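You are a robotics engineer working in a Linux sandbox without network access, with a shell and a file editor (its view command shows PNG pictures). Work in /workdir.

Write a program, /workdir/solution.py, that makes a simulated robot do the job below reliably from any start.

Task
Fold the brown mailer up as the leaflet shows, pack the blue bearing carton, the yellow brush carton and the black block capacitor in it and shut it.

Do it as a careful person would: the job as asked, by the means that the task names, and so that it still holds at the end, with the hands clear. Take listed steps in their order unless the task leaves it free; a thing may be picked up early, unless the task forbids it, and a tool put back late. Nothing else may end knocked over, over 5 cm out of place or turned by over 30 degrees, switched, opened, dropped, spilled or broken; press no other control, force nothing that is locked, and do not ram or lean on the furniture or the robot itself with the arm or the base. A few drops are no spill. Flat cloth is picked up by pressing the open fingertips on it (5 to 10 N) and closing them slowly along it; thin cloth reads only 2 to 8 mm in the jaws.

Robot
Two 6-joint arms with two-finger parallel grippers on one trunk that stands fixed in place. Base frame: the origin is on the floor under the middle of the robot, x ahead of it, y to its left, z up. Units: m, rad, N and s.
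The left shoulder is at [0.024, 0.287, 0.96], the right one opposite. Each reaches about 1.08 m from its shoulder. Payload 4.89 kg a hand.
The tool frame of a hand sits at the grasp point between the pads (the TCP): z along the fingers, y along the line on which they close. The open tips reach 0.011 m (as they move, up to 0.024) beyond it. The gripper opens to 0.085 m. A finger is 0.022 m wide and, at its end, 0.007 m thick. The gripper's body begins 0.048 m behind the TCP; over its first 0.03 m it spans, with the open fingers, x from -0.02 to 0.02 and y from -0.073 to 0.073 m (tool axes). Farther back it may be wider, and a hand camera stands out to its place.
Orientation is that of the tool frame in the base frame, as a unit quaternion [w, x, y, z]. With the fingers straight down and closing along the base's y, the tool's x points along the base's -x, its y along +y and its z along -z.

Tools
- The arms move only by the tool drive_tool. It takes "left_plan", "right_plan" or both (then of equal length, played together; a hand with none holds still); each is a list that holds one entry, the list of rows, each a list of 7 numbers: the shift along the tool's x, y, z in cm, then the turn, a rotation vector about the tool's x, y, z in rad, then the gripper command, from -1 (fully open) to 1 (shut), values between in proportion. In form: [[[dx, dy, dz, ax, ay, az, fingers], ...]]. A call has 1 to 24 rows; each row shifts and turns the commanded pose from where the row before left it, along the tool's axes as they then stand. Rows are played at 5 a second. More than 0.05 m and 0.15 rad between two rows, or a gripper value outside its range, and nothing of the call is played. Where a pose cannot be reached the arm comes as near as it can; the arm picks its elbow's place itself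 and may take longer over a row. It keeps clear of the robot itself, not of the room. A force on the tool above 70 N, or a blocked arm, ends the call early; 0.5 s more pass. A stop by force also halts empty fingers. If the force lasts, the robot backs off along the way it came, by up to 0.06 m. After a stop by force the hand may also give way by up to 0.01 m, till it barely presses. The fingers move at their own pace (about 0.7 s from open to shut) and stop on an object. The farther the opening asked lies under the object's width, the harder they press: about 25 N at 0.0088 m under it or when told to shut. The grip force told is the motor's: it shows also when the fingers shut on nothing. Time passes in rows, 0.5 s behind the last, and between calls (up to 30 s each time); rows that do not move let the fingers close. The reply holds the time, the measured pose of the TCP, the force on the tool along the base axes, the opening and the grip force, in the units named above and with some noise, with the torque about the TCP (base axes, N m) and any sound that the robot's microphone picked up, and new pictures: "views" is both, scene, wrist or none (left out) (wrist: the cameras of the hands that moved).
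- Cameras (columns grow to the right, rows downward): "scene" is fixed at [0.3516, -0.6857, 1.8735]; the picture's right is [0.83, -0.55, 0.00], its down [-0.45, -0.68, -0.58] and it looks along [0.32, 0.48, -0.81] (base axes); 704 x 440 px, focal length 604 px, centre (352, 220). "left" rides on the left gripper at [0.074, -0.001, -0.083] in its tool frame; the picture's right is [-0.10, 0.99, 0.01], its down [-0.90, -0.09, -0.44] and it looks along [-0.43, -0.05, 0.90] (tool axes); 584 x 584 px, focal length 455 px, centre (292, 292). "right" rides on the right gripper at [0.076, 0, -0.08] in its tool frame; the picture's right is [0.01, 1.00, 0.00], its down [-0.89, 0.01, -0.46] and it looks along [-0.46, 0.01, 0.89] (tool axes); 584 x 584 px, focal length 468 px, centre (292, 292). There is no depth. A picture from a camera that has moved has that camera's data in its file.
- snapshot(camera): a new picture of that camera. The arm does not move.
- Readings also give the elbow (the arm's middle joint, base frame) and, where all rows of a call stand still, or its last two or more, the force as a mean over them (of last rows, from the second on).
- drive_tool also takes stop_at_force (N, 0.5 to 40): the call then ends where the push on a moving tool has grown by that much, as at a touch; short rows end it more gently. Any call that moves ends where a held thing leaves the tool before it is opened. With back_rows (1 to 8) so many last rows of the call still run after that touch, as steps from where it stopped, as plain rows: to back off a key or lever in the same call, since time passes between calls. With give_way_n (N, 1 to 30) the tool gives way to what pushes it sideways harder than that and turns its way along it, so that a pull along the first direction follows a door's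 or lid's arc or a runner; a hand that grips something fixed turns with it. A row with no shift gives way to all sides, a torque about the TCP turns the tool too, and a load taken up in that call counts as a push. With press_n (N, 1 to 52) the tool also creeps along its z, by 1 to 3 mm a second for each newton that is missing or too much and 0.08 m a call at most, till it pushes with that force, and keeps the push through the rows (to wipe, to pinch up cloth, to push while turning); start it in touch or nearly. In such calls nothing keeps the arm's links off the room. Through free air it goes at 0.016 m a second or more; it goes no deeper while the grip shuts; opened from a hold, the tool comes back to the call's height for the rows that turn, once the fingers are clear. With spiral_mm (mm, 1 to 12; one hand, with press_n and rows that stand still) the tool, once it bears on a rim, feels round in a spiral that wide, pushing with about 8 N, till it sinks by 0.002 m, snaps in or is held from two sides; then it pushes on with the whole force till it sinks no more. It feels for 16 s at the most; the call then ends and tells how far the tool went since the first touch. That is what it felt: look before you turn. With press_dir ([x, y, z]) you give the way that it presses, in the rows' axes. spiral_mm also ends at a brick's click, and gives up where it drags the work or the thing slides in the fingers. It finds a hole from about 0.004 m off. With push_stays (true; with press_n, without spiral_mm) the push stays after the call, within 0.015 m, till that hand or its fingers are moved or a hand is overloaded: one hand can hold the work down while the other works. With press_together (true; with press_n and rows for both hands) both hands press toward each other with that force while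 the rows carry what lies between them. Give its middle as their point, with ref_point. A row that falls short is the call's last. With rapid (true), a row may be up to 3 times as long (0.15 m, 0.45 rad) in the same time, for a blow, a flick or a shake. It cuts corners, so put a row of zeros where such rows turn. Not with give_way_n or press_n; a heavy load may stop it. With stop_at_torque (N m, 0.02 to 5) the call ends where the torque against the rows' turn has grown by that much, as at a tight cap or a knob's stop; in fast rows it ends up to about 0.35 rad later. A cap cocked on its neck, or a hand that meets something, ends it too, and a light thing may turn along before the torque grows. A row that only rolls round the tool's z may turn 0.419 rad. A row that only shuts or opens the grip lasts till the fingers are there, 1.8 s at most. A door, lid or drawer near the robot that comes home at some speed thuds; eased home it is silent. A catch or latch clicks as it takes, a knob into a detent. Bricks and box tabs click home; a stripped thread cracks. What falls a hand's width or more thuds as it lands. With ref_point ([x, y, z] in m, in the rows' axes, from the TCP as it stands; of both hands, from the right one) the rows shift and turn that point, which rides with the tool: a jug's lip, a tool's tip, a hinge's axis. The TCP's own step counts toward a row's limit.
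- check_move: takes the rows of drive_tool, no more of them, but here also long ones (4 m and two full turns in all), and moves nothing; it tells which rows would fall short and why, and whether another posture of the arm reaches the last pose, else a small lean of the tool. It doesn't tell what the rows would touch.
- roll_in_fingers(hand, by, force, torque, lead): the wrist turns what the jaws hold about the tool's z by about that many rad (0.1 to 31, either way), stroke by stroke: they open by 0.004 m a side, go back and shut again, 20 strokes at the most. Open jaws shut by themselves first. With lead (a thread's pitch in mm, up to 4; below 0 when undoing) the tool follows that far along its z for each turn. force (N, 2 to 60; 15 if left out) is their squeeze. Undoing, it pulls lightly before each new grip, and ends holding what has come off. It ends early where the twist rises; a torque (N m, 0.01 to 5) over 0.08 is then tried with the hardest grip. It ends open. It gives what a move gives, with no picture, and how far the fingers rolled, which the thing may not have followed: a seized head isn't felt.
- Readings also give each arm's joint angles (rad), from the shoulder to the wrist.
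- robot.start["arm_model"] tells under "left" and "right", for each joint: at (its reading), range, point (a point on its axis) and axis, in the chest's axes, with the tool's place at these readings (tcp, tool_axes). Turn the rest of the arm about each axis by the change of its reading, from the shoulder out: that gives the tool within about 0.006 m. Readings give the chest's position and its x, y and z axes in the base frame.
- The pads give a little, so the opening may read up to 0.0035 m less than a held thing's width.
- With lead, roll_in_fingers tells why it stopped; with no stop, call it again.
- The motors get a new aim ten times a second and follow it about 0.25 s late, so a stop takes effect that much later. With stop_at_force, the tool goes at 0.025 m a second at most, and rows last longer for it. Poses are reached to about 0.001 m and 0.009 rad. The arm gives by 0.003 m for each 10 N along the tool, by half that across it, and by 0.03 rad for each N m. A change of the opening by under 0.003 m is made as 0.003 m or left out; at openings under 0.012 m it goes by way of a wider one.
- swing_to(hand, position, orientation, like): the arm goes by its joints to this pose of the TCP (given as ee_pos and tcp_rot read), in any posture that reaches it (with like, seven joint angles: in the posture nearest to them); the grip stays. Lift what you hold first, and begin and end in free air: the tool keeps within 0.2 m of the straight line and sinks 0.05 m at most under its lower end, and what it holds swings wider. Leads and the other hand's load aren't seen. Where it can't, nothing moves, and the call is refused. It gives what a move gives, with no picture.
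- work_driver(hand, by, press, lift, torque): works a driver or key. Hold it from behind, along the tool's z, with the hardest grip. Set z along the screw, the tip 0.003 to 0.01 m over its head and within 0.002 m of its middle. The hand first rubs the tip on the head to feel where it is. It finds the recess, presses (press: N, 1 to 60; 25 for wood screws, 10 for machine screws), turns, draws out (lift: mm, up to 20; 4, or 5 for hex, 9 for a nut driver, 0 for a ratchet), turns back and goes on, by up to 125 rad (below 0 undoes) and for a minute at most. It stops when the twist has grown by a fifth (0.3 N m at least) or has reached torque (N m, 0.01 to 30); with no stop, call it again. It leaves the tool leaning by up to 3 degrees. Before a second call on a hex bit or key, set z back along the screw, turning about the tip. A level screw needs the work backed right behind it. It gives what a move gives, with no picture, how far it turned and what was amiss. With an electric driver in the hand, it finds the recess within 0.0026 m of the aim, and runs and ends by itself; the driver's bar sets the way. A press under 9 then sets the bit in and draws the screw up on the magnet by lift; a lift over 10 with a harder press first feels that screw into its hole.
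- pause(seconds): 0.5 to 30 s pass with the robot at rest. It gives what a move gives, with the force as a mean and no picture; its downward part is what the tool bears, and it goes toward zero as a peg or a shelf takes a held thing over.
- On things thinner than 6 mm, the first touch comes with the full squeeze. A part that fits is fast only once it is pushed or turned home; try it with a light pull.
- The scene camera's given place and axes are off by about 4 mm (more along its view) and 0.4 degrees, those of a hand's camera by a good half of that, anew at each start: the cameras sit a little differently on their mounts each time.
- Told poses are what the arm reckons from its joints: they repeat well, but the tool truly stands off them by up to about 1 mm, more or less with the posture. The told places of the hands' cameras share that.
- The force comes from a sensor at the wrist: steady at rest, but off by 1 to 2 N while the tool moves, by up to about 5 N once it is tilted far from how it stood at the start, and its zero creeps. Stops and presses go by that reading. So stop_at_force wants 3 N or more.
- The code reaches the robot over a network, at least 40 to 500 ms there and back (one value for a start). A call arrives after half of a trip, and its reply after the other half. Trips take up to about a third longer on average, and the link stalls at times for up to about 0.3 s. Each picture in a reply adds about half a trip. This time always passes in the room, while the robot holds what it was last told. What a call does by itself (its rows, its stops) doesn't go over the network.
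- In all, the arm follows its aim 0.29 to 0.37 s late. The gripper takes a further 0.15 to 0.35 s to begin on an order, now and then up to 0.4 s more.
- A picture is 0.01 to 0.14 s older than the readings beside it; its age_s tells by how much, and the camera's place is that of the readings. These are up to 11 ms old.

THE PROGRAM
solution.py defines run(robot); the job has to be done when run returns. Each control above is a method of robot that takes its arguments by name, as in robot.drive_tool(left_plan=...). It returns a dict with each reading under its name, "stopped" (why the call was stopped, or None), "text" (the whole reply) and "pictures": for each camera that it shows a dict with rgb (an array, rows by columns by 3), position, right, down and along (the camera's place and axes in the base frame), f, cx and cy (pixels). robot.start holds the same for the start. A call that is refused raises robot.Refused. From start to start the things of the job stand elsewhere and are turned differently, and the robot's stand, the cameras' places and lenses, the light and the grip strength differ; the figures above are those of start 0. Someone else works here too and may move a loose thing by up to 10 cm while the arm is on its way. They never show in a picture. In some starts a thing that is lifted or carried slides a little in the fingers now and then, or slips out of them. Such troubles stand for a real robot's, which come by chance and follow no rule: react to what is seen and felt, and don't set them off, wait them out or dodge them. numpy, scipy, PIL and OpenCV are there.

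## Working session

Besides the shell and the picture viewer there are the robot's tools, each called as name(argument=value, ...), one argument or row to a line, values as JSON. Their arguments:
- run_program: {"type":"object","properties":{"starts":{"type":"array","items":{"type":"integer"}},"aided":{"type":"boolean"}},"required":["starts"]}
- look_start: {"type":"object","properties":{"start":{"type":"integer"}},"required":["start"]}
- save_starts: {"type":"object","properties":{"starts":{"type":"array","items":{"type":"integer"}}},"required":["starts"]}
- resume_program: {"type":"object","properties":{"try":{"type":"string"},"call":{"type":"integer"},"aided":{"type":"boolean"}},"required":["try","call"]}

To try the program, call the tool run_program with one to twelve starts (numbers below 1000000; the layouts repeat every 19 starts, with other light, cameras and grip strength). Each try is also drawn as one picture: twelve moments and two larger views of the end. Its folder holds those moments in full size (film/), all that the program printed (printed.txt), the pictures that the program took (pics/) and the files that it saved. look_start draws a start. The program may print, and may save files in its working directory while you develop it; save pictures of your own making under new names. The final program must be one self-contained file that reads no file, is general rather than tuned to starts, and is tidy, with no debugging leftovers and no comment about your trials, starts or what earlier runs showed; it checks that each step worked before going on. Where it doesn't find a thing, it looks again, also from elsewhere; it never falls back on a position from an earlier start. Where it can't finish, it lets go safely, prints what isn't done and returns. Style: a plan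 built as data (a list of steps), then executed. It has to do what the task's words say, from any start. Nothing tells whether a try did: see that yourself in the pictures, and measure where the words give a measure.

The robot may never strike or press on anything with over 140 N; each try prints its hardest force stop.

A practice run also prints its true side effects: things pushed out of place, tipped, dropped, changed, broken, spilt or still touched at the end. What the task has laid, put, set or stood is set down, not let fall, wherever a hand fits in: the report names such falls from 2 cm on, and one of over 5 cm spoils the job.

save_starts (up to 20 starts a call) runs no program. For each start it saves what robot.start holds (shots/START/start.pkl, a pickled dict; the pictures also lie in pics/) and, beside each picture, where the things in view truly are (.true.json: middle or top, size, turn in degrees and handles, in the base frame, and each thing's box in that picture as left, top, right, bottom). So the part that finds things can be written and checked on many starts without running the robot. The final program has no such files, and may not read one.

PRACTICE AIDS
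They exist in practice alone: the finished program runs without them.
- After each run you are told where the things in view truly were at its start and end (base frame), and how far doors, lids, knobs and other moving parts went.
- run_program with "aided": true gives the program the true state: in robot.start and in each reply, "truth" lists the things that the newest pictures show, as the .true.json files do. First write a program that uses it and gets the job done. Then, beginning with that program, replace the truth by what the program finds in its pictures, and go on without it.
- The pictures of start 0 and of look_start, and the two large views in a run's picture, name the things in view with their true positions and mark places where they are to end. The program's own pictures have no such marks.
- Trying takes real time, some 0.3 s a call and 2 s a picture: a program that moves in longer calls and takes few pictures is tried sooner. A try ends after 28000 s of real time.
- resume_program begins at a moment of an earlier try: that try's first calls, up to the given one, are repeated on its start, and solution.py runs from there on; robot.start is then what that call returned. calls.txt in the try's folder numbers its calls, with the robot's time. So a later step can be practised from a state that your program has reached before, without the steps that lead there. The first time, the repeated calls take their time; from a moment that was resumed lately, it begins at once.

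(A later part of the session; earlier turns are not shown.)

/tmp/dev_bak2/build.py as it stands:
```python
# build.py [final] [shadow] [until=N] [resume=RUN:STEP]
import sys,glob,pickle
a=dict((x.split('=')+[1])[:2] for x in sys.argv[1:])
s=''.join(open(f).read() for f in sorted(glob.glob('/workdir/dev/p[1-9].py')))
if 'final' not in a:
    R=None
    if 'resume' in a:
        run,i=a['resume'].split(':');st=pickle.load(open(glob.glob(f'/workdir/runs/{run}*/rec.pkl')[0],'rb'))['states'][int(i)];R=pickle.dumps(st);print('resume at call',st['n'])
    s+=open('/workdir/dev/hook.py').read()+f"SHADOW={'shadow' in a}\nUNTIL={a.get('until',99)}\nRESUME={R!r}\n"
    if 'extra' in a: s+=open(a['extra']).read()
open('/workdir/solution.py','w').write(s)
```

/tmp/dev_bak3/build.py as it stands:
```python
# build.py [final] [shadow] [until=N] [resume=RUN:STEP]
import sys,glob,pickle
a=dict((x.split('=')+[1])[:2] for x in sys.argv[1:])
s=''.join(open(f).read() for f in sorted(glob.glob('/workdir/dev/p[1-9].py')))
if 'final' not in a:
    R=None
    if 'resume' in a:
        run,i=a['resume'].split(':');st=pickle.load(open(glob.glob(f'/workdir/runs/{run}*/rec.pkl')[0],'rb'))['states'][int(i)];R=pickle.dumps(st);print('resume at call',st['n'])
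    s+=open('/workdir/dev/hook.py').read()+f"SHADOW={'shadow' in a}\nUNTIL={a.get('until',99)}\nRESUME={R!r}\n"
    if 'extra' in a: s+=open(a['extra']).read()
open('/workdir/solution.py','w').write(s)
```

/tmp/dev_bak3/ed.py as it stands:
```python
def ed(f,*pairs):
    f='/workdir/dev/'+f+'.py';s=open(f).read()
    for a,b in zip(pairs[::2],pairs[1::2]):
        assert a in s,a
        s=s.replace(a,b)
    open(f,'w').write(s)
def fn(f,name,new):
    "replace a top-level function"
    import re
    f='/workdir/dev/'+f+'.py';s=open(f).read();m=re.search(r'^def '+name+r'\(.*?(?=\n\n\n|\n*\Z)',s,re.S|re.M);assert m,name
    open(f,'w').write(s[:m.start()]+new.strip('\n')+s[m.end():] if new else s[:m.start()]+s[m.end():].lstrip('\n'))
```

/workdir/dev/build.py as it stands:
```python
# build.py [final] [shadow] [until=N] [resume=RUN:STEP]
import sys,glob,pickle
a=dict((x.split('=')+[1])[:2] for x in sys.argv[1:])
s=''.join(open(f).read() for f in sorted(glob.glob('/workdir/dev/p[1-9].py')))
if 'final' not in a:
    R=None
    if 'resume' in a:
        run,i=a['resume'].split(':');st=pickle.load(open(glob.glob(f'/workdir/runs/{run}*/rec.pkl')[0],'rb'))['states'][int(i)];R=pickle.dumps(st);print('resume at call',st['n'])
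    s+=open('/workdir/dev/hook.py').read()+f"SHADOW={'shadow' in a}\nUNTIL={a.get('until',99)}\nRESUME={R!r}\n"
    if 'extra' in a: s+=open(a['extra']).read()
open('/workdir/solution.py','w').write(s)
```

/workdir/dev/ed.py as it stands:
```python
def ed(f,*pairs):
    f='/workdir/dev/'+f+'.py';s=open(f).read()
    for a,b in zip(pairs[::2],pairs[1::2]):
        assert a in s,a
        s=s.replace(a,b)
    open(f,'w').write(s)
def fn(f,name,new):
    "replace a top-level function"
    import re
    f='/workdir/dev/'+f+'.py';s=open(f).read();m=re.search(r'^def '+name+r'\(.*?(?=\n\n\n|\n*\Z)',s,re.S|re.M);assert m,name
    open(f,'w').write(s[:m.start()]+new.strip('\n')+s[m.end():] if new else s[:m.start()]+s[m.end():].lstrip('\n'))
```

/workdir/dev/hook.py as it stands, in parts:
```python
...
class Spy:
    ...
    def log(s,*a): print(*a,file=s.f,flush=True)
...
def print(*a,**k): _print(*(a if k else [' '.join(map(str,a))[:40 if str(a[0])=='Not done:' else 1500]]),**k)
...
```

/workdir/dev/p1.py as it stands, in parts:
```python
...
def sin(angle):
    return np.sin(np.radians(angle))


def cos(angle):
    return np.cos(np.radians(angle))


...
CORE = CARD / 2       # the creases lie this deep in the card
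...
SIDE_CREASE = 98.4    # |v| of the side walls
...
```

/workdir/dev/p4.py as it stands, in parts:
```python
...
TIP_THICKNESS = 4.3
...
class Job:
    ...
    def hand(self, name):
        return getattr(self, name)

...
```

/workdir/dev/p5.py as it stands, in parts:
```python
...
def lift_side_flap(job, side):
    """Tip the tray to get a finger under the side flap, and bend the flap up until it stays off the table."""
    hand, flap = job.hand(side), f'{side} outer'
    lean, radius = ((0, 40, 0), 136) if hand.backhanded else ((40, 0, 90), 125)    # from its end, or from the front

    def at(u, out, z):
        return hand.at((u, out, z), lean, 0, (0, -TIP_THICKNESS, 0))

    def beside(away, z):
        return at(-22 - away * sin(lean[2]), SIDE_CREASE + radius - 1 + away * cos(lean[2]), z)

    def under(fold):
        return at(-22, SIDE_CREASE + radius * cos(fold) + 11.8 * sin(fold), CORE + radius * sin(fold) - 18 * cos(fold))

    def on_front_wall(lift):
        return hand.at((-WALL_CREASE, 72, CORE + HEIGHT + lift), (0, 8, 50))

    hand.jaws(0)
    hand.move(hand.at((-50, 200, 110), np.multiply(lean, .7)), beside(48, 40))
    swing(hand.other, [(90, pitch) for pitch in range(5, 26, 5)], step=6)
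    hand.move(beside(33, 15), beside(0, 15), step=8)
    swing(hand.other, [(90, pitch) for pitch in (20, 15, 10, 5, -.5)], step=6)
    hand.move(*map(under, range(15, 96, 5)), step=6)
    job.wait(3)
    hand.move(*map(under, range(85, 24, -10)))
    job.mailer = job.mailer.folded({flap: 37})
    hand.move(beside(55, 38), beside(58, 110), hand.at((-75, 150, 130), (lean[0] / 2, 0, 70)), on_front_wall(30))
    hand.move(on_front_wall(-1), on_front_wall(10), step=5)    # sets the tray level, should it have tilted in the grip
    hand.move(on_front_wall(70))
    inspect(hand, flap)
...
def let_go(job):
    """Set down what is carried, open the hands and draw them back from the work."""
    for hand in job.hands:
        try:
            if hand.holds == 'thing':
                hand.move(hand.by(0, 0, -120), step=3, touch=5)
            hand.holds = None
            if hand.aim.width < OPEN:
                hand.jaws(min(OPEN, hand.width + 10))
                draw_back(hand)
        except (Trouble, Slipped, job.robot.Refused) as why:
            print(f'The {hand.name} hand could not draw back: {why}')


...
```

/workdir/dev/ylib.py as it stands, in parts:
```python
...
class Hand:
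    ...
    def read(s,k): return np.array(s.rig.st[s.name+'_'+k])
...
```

View /workdir/runs/073_start3049/film.png

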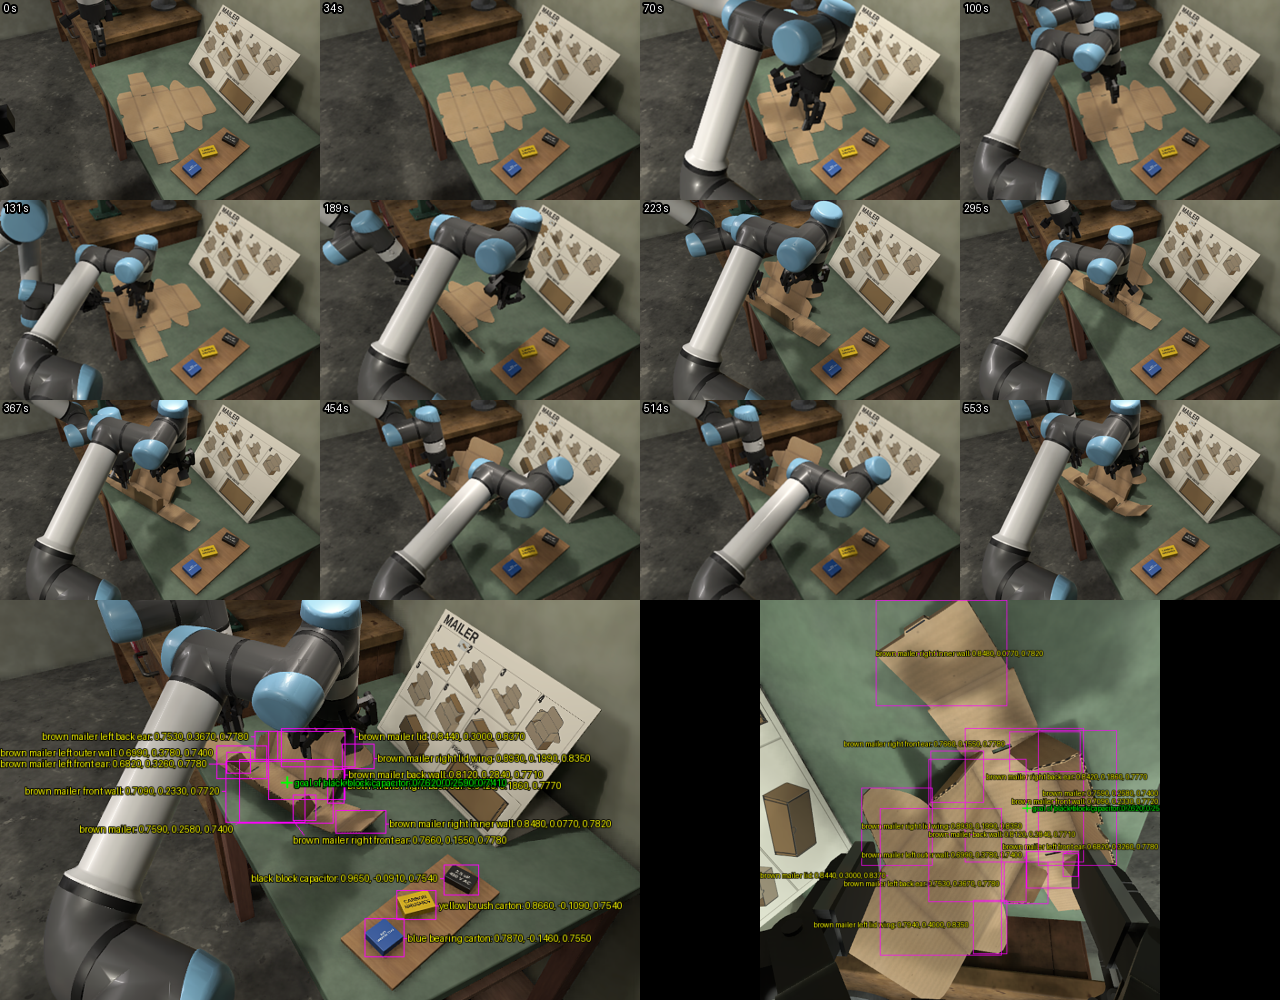

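```bash
cd /workdir && cat > /tmp/e.py <<'EOF'
exec(open('/workdir/dev/ed.py').read())
ed('p5','''    lean, radius = ((0, 40, 0), 136) if hand.backhanded else ((40, 0, 90), 125)    # from its end, or from the front

    def at(u, out, z):
        return hand.at((u, out, z), lean, 0, (0, -TIP_THICKNESS, 0))

    def beside(away, z):
        return at(-22 - away * sin(lean[2]), SIDE_CREASE + radius - 1 + away * cos(lean[2]), z)

    def under(fold):
        return at(-22, SIDE_CREASE + radius * cos(fold) + 11.8 * sin(fold), CORE + radius * sin(fold) - 18 * cos(fold))
''','''    from_front, from_end = ((40, 0, 90), -TIP_THICKNESS, 124, 25), ((0, 40, 0), TIP_THICKNESS, 135, 35)
    lean, upper_tip, entry, tipped = from_end if hand.backhanded else from_front

    def at(u, out, z):
        return hand.at((u, SIDE_CREASE + out, z), lean, 0, (0, upper_tip, 0))

    def beside(away, z):
        return at(-22 - away * sin(lean[2]), entry + away * cos(lean[2]), z)

    def under(fold):
        return at(-22, 125 * cos(fold) + 11.8 * sin(fold), CORE + 125 * sin(fold) - 18 * cos(fold))
''','for pitch in range(5, 26, 5)]','for pitch in range(5, tipped + 1, 5)]','for pitch in (20, 15, 10, 5, -.5)]','for pitch in (*range(tipped - 5, 0, -5), -.5)]')
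EOF
python3 /tmp/e.py; NS=[9] V=[14] TO=16 OMP_NUM_THREADS=1 python3 dev/fake3.py | tail -32 | cut -c1-200; python3 dev/build.py resume=073:14
```

```text
0 bring the elbows forward None 
1 find the flat mailer [753. 157.] 
2 feel the height of the table [753. 157.] 
3 survey the table [753. 157.] 
4 slide the front wall over the edge [699. 178.] mboard=-4
5 grip the front wall [699. 178.] gap=14
6 fold up the back wall [712. 178.] lim=4 gap=10 low=15 mfront=-45
7 fold up the front wall [712. 178.] 
8 have the mailer in the right hand [788. 231.] 
9 fold in the left back ear [788. 231.] 
10 fold in the left front ear [788. 231.] 
11 pass the mailer to the left hand [788. 231.] 
12 fold in the right back ear [800. 239.] 
13 fold in the right front ear [782. 228.] 
     [782. 228.]  l[717. 270.  47.] z[ 3. -7.] r[832.  93. 183.] z[ 7. 12.] q[-139.  -91.   33.  108.  -94.  -44.] 
     [782. 231.]  l[735. 278.  47.] z[ 3. -7.] r[840.  33. 110.] z[-11.  24.] q[-149.  -93.   25.  108. -118.    7.] 
     [782. 231.]  l[716. 273.  47.] z[ 3. -7.] r[882. -37.  37.] z[-15.  33.] q[-157.  -93.   10.   99. -130.   -3.] 
     [782. 231.]  l[754. 290.  86.] z[-26. -21.] r[882. -37.  37.] z[-15.  33.] q[-157.  -93.   10.   99. -130.   -3.] 
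     [790. 233.]  l[761. 292.  86.] z[-26. -21.] r[870.   9.  12.] z[-15.  33.] q[-154.  -95.   10.   94. -130.    1.] lim=4
     [790. 233.]  l[724. 275.  46.] z[ 4. -7.] r[870.   9.  12.] z[-15.  33.] q[-154.  -95.   10.   94. -130.    1.] lim=4
     [792. 233.]  l[726. 276.  46.] z[ 4. -7.] r[838.  83. 110.] z[-15.  33.] q[-149.  -89.   11.   97. -130.    7.] lim=4
     [792. 233.]  l[726. 276.  46.] z[ 4. -7.] r[815. 131. 125.] z[-15.  33.] q[-146.  -88.   10.   94. -129.   12.] 
     [792. 233.]  l[726. 275.  46.] z[ 4. -7.] r[865.  25.  35.] z[-15.  33.] q[-153.  -94.   10.   95. -130.    2.] 
     [774. 229.]  l[708. 271.  46.] z[ 4. -7.] r[834.  -6. 115.] z[-15.  19.] q[-150.  -87.   16.  113. -115.  -25.] 
     [774. 229.]  l[708. 271.  46.] z[ 4. -7.] r[767. 135. 106.] z[-3.  6.] q[-135.  -92.   26.  112.  -97.  -33.] 
     [774. 229.]  l[708. 271.  46.] z[ 4. -7.] r[767. 146. 103.] z[-3.  7.] q[-135.  -91.   23.  109.  -98.  -30.] 
     [778. 232.]  l[712. 274.  46.] z[ 4. -7.] r[771. 149.  83.] z[-3.  7.] q[-135.  -92.   22.  107.  -98.  -30.] 
     [778. 232.]  l[712. 274.  46.] z[ 4. -7.] r[771. 149. 143.] z[-3.  7.] q[-135.  -83.   12.  106.  -98.  -30.] 
     [778. 232.]  l[712. 274.  46.] z[ 4. -7.] r[828.  97. 183.] z[ 7. 12.] q[-139.  -92.   33.  108.  -94.  -43.] 
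14 lift the right side flap [778. 232.] lim=4
15 roll the right side wall in [760. 224.] gap=17
16 make room at the left [723.  59.] 
resume at call 153
```

```bash
cd /workdir && sed -i 's/((0, 40, 0), TIP_THICKNESS, 135, 35)/((0, 38, 0), TIP_THICKNESS, 135, 35)/' dev/p5.py && python3 dev/build.py resume=073:14; cat > dev/lg.sh <<'EOF'
# lg.sh RUN [from [to]] : brief log, or full log of steps from..to
f=$(ls /workdir/runs/$1*/log.txt | head -1)
if [ -z "$2" ]; then grep -vE "^    \.|joints|\['hardest[^,]*,[^,]*\]" $f | cut -c1-170
else grep -vE "\['hardest[^,]*,[^,]*\]" $f | awk "/^#$2 /,/^#$((${3:-$2}+1)) |^END/" | cut -c1-170; fi
EOF
```

```text
resume at call 153
```

resume_program(
  try="073_start3049",
  call=153,
  aided=true,
)

```text
start 3049: the program ran to its end; ended at 1148 s after 294 calls; force stops 0; side effects: none; picture: runs/074_start3049/film.png
truly, at the start (base frame, m): brown mailer middle [0.753, 0.157, 0.74], turned -95.0 degrees; blue bearing carton middle [0.787, -0.146, 0.755], turned -163.0 degrees; brown mailer inside top [0.756, 0.157, 0.741], turned -95.0 degrees; yellow brush carton middle [0.866, -0.109, 0.754], turned -5.0 degrees; black block capacitor middle [0.965, -0.091, 0.754], turned -59.0 degrees; brown mailer front wall middle [0.676, 0.163, 0.74], turned to -0.0 degrees (shut 90.0, open 0.0); brown mailer left front ear middle [0.687, 0.276, 0.74], turned to -0.0 degrees (shut 90.0, open 0.0); brown mailer left outer wall middle [0.764, 0.29, 0.74], turned to -0.0 degrees (shut 90.0, open 0.0); brown mailer right front ear middle [0.668, 0.051, 0.74], turned to -0.0 degrees (shut 90.0, open 0.0); brown mailer left wall top middle [0.767, 0.329, 0.74], turned to -0.0 degrees (shut 90.0, open 0.0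); brown mailer left inner wall middle [0.77, 0.367, 0.74], turned to -0.0 degrees (shut 90.0, open 0.0); brown mailer back wall middle [0.829, 0.15, 0.74], turned to -0.0 degrees (shut 90.0, open 0.0); brown mailer right outer wall middle [0.741, 0.023, 0.74], turned to -0.0 degrees (shut 90.0, open 0.0); brown mailer left back ear middle [0.837, 0.263, 0.74], turned to 0.0 degrees (shut 90.0, open 0.0); brown mailer right wall top middle [0.738, -0.015, 0.74], turned to -0.0 degrees (shut 90.0, open 0.0); brown mailer right back ear middle [0.818, 0.038, 0.74], turned to 0.0 degrees (shut 90.0, open 0.0)
truly, at the end (base frame, m): brown mailer right wall top middle [0.833, 0.177, 0.811], turned to 92.8 degrees (shut 90.0, open 0.0); brown mailer left wall top middle [0.814, 0.366, 0.811], turned to 88.3 degrees (shut 90.0, open 0.0); brown mailer right lid wing middle [0.835, 0.186, 0.785], turned to 90.9 degrees (shut 90.0, open 0.0); brown mailer left lid wing middle [0.818, 0.359, 0.784], turned to 89.6 degrees (shut 90.0, open 0.0); brown mailer right outer wall middle [0.833, 0.173, 0.776], turned to 89.6 degrees (shut 90.0, open 0.0); brown mailer left outer wall middle [0.813, 0.37, 0.776], turned to 89.6 degrees (shut 90.0, open 0.0); brown mailer right inner wall middle [0.832, 0.181, 0.776], turned to 86.6 degrees (shut 90.0, open 0.0); brown mailer right front ear middle [0.809, 0.175, 0.774], turned to 89.5 degrees (shut 90.0, open 0.0); brown mailer left inner wall middle [0.814, 0.362, 0.776], turned to 91.1 degrees (shut 90.0, open 0.0); brown mailer left front ear middle [0.79, 0.364, 0.774], turned to 89.3 degrees (shut 90.0, open 0.0); brown mailer lid middle [0.823, 0.272, 0.809], turned to 91.1 degrees (shut 90.0, open 0.0); brown mailer tuck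 flap middle [0.784, 0.268, 0.776], turned to 88.6 degrees (shut 90.0, open 0.0); brown mailer front wall middle [0.781, 0.267, 0.775], turned to 89.3 degrees (shut 90.0, open 0.0); brown mailer back wall middle [0.864, 0.276, 0.775], turned to 91.1 degrees (shut 90.0, open 0.0); order board middle [0.871, -0.127, 0.743], turned -70.0 degrees; mailer leaflet middle [1.146, 0.177, 0.871], turned -84.0 degrees
truly, parts that move: brown mailer front wall turns from 90 (shut) to 0 (open) degrees: -0 at the start, -0 to 113.3 on the way, 89.3 at the end; brown mailer left front ear turns from 90 (shut) to 0 (open) degrees: -0 at the start, -0 to 153.1 on the way, 89.3 at the end; brown mailer left outer wall turns from 90 (shut) to 0 (open) degrees: -0 at the start, -0.1 to 90.3 on the way, 89.6 at the end; brown mailer right front ear turns from 90 (shut) to 0 (open) degrees: -0 at the start, -0 to 155.5 on the way, 89.5 at the end; brown mailer left wall top turns from 90 (shut) to 0 (open) degrees: -0 at the start, -0.1 to 100 on the way, 88.3 at the end; brown mailer left inner wall turns from 90 (shut) to 0 (open) degrees: -0 at the start, -0 to 110.1 on the way, 91.1 at the end; brown mailer back wall turns from 90 (shut) to 0 (open) degrees: -0 at the start, -0 to 119.5 on the way, 91.1 at the end; brown mailer right outer wall turns from 90 (shut) to 0 (open) degrees: -0 at the start, -0 to 90.3 on the way, 89.6 at the end
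check failed in pack the black block capacitor
The mailer is folded, packed and shut.
```

```bash
cd /workdir; mkdir -p /tmp/dev_bak5 && cp dev/p[1-5].py /tmp/dev_bak5/; sh dev/lg.sh 074 | cut -c1-130; python3 -c "print(5016%19)"
```

```text
#14 lift the right side flap call 153 t 367.4
  see 170 moved[-0.2 -0.5  0.3] n[244, 215] 1s B=61(61) RO=46(37) err[1.3 0.3 0. ]
#15 roll the right side wall in call 171 t 425.1
  ! 183 ['heard: click']
  see 186 moved[ 0.1  1.1 -0. ] n[228, 205] 1s B=61(61) RO=90(90) err[ 1.1  2.  -0. ]
#16 make room at the left call 187 t 472.0
  see 190 moved[-0.8  0.5 -0.3] n[228, 155] 0s B=61(61) err[-0.5  0.9 -0.3]
#17 pass the mailer to the right hand call 191 t 481.7
  see 198 moved[-1.2 -0.2 -0.3] n[168, 230] 0s B=60(61) err[0.5 1.2 0.5]
#18 lift the left side flap call 199 t 498.5
  see 214 moved[ 0.4 -0.4 -0. ] n[168, 211] 1s B=59(61) LO=44(37) err[0.6 0.7 0.4]
#19 roll the left side wall in call 215 t 544.9
  ! 227 ['heard: click']
  see 230 moved[-0.9  0.6  0.3] n[161, 162] 1s B=60(61) LO=88(90) err[-0.3  1.3 -0.3]
#20 make room beside the board call 231 t 592.1
  see 234 moved[ 1.3 -0.3 -0.2] n[197, 191] 0s B=60(61) err[-0.2  1.3 -0.2]
#21 let the tray stand by itself call 235 t 599.0
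  see 239 moved[-0.2 -0.6 -0.2] n[306, 212] 2s F=88(90) B=61(60) err[-0.4  0.7 -0.4]
#22 pack the yellow brush carton call 240 t 607.1
  see 242 moved[-0.2  0.7  0.1] n[314, 211] 1s B=61(61) err[-0.6  1.4 -0.3]
  thing 248_left_18 yellow [207.5 -36.2   9.5] 56x36 c0.65 err[-2.   1.4  0. ] true [55. 36. 15.]
  hover 61x35 c0.53 [ -6.8   0.9 179. ]
  offset 4.25 257 [ 6.8 -1.8 -7.6]
  offset 4.0 260 [ 7.2  0.1 -7.2]
  ! 264 ['stopped in row 9 (left hand): the force on the tool changed by as much as was asked; the commanded pose now li']
  in tray True 1 [53.6]
#23 pack the black block capacitor call 270 t 685.0
  see 272 moved[0.1 0.2 0.2] n[0, 213] 1s B=61(61) err[-0.6  1.6 -0.1]
  thing 277_left_25 black [310.7 -27.5   9.5] 48x28 c0.65 err[-2.2  2.3 -1. ] true [50. 34. 15.]
  hover 46x32 c1.31 [ -4.5  -0.2 180. ]
  offset -3.5 286 [ 2.6 -5.  -8.7]
  ! 290 ['stopped in row 15 (left hand): the force on the tool changed by as much as was asked; the commanded pose now l']
  CHECK FAILED
  see 296 moved[ 0.   0.3 -0. ] n[0, 217] 1s B=61(61) err[-0.6  1.9 -0.1]
  thing 301_left_30 black [176.5 115.6   0. ] 46x32 c0.90 err[0.6 1.2 0. ] true [50. 34. 15.]
  hover 48x33 c0.48 [-2.2  0.7  0. ]
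  offset -1.5 310 [ 1.1  0.2 -7.9]
  offset -2.25 313 [ 1.3 -0.3 -8.6]
  ! 317 ['stopped in row 9 (left hand): the force on the tool changed by as much as was asked; the commanded pose now li']
  in tray True 1 [ 53.6 -49.9]
#24 pack the blue bearing carton call 323 t 814.3
  see 325 moved[-0.2 -0.3 -0.1] n[0, 194] 1s B=61(61) err[-0.7  1.7 -0.2]
  thing 330_left_37 blue [126.  -65.2   9.5] 44x44 c0.86 err[ 0.5 -1.5  1. ] true [44. 44. 16.]
  hover 43x44 c0.71 [   1.7   -0.9 -179. ]
  offset -1.5 338 [ 1.4  0.4 -7.9]
  offset -1.0 341 [ 1.7 -0.3 -7.7]
  ! 345 ['stopped in row 9 (left hand): the force on the tool changed by as much as was asked; the commanded pose now li']
  in tray True 1 [ 53.6 -49.9   1.4]
#25 take the tray by its front wall call 351 t 879.8
  see 354 moved[ 0.4 -0.9 -0.2] n[320, 212] 1s B=61(61) err[-0.3  0.7 -0.4]
  see 360 moved[ 0.6  0.2 -0.2] n[195, 210] 0s B=60(61) err[-0.6  2.   0.4]
#26 bring the tray between the hands call 361 t 902.5
#27 stand the lid up call 361 t 902.5
  see 368 moved[ 0.1 -0.3  0.2] n[159, 181] 2s B=92(91) err[-0.5  1.6  0.6]
#28 fold in the first wing call 369 t 919.9
  see 378 moved[0.1 0.3 0. ] n[185, 200] 1s B=90(90) LW=87(90) err[-0.4  2.   0.6]
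#29 take the tray in the other hand call 379 t 955.5
  see 383 moved[ 0.1 -1.  -0.4] n[297, 268] 1s B=89(90) err[-0.3  1.   0.2]
  see 388 moved[0.4 0.4 0.2] n[241, 193] 0s B=90(90) err[0.1 1.4 0.4]
#30 fold in the second wing call 389 t 973.9
  see 398 moved[-0.2 -0.1  0.1] n[247, 163] 1s B=90(90) RW=88(91) err[-0.2  0.6  0.6]
#31 hold the tray by its side wall call 399 t 1007.1
  see 405 moved[ 0.   0.  -0.1] n[318, 235, 206] 2s B=90(90) err[-0.4  1.4  0.5]
#32 bend the tuck flap call 409 t 1033.3
  see 419 moved[0.  0.7 0.3] n[125, 301] 2s B=90(90) T=27(27) err[-0.3  2.1 -0.2]
#33 crease the tuck flap call 420 t 1059.1
  see 428 moved[0.1 0.1 0.1] n[154, 327] 2s B=90(90) T=58(59) err[-0.2  2.2 -0.1]
#34 shut the lid call 429 t 1088.1
  see 440 moved[-0.3 -0.2 -0. ] n[135, 292] 4s B=91(91) L=88(91) T=88(88) err[-0.5  2.  -0.1]
#35 press the lid home call 441 t 1130.6
#36 take the hands away call 441 t 1130.6
  see 445 moved[ 0.3 -0.4  0.1] n[334, 295, 283] 4s B=91(91) L=92(91) err[-0.4  0.6 -0.1]
END 447 1147.2
0
```

View /workdir/runs/074_start3049/film.png

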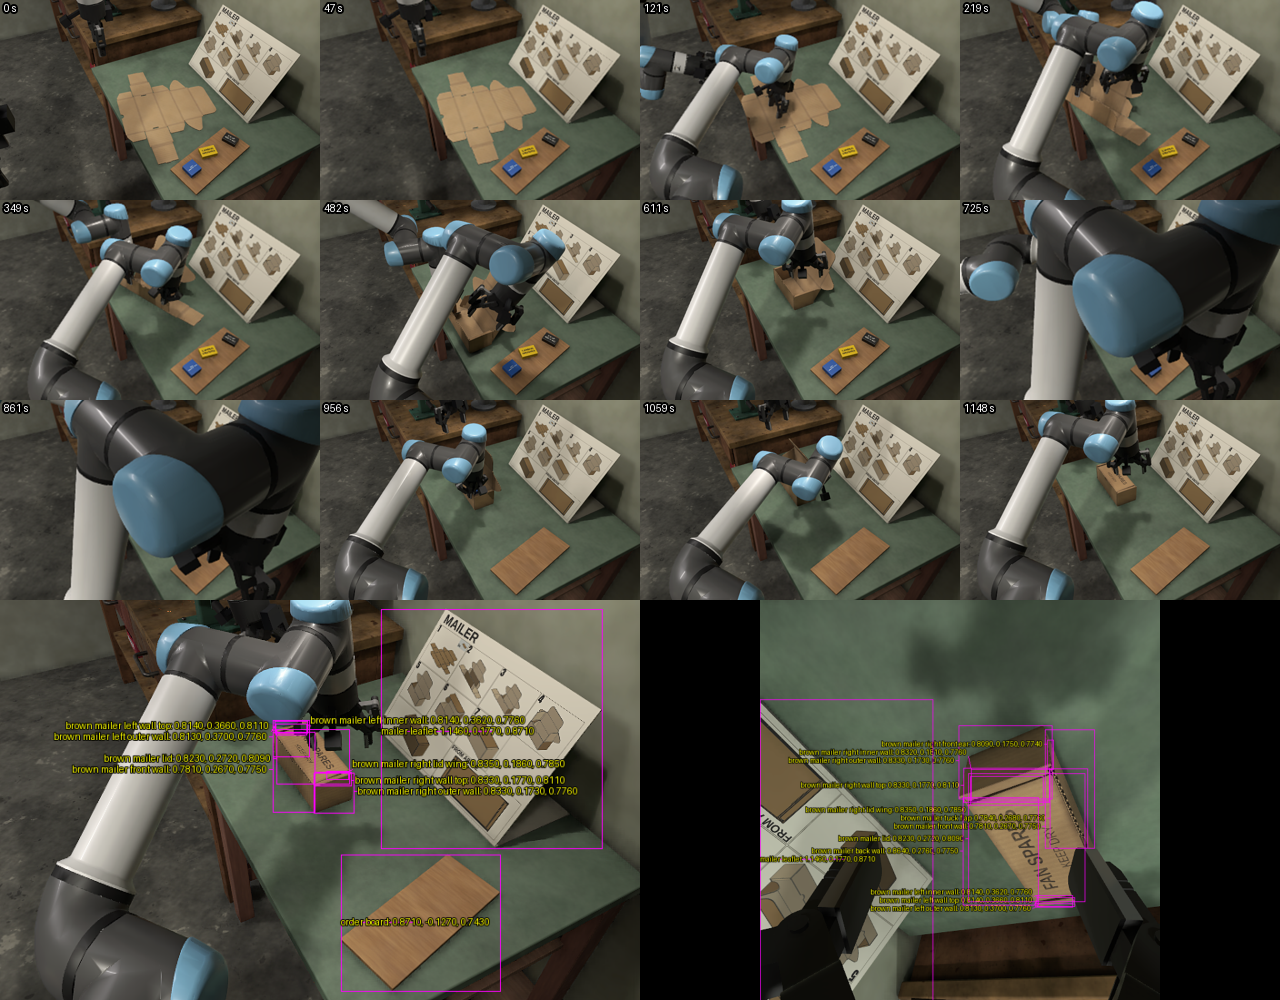

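```bash
cd /workdir && sed -i 's/hand.jaws(min(OPEN, hand.width + 10))/hand.jaws(np.clip(hand.width + 10, 45, OPEN))/' dev/p5.py && python3 dev/build.py
```

```text
(no output)
```

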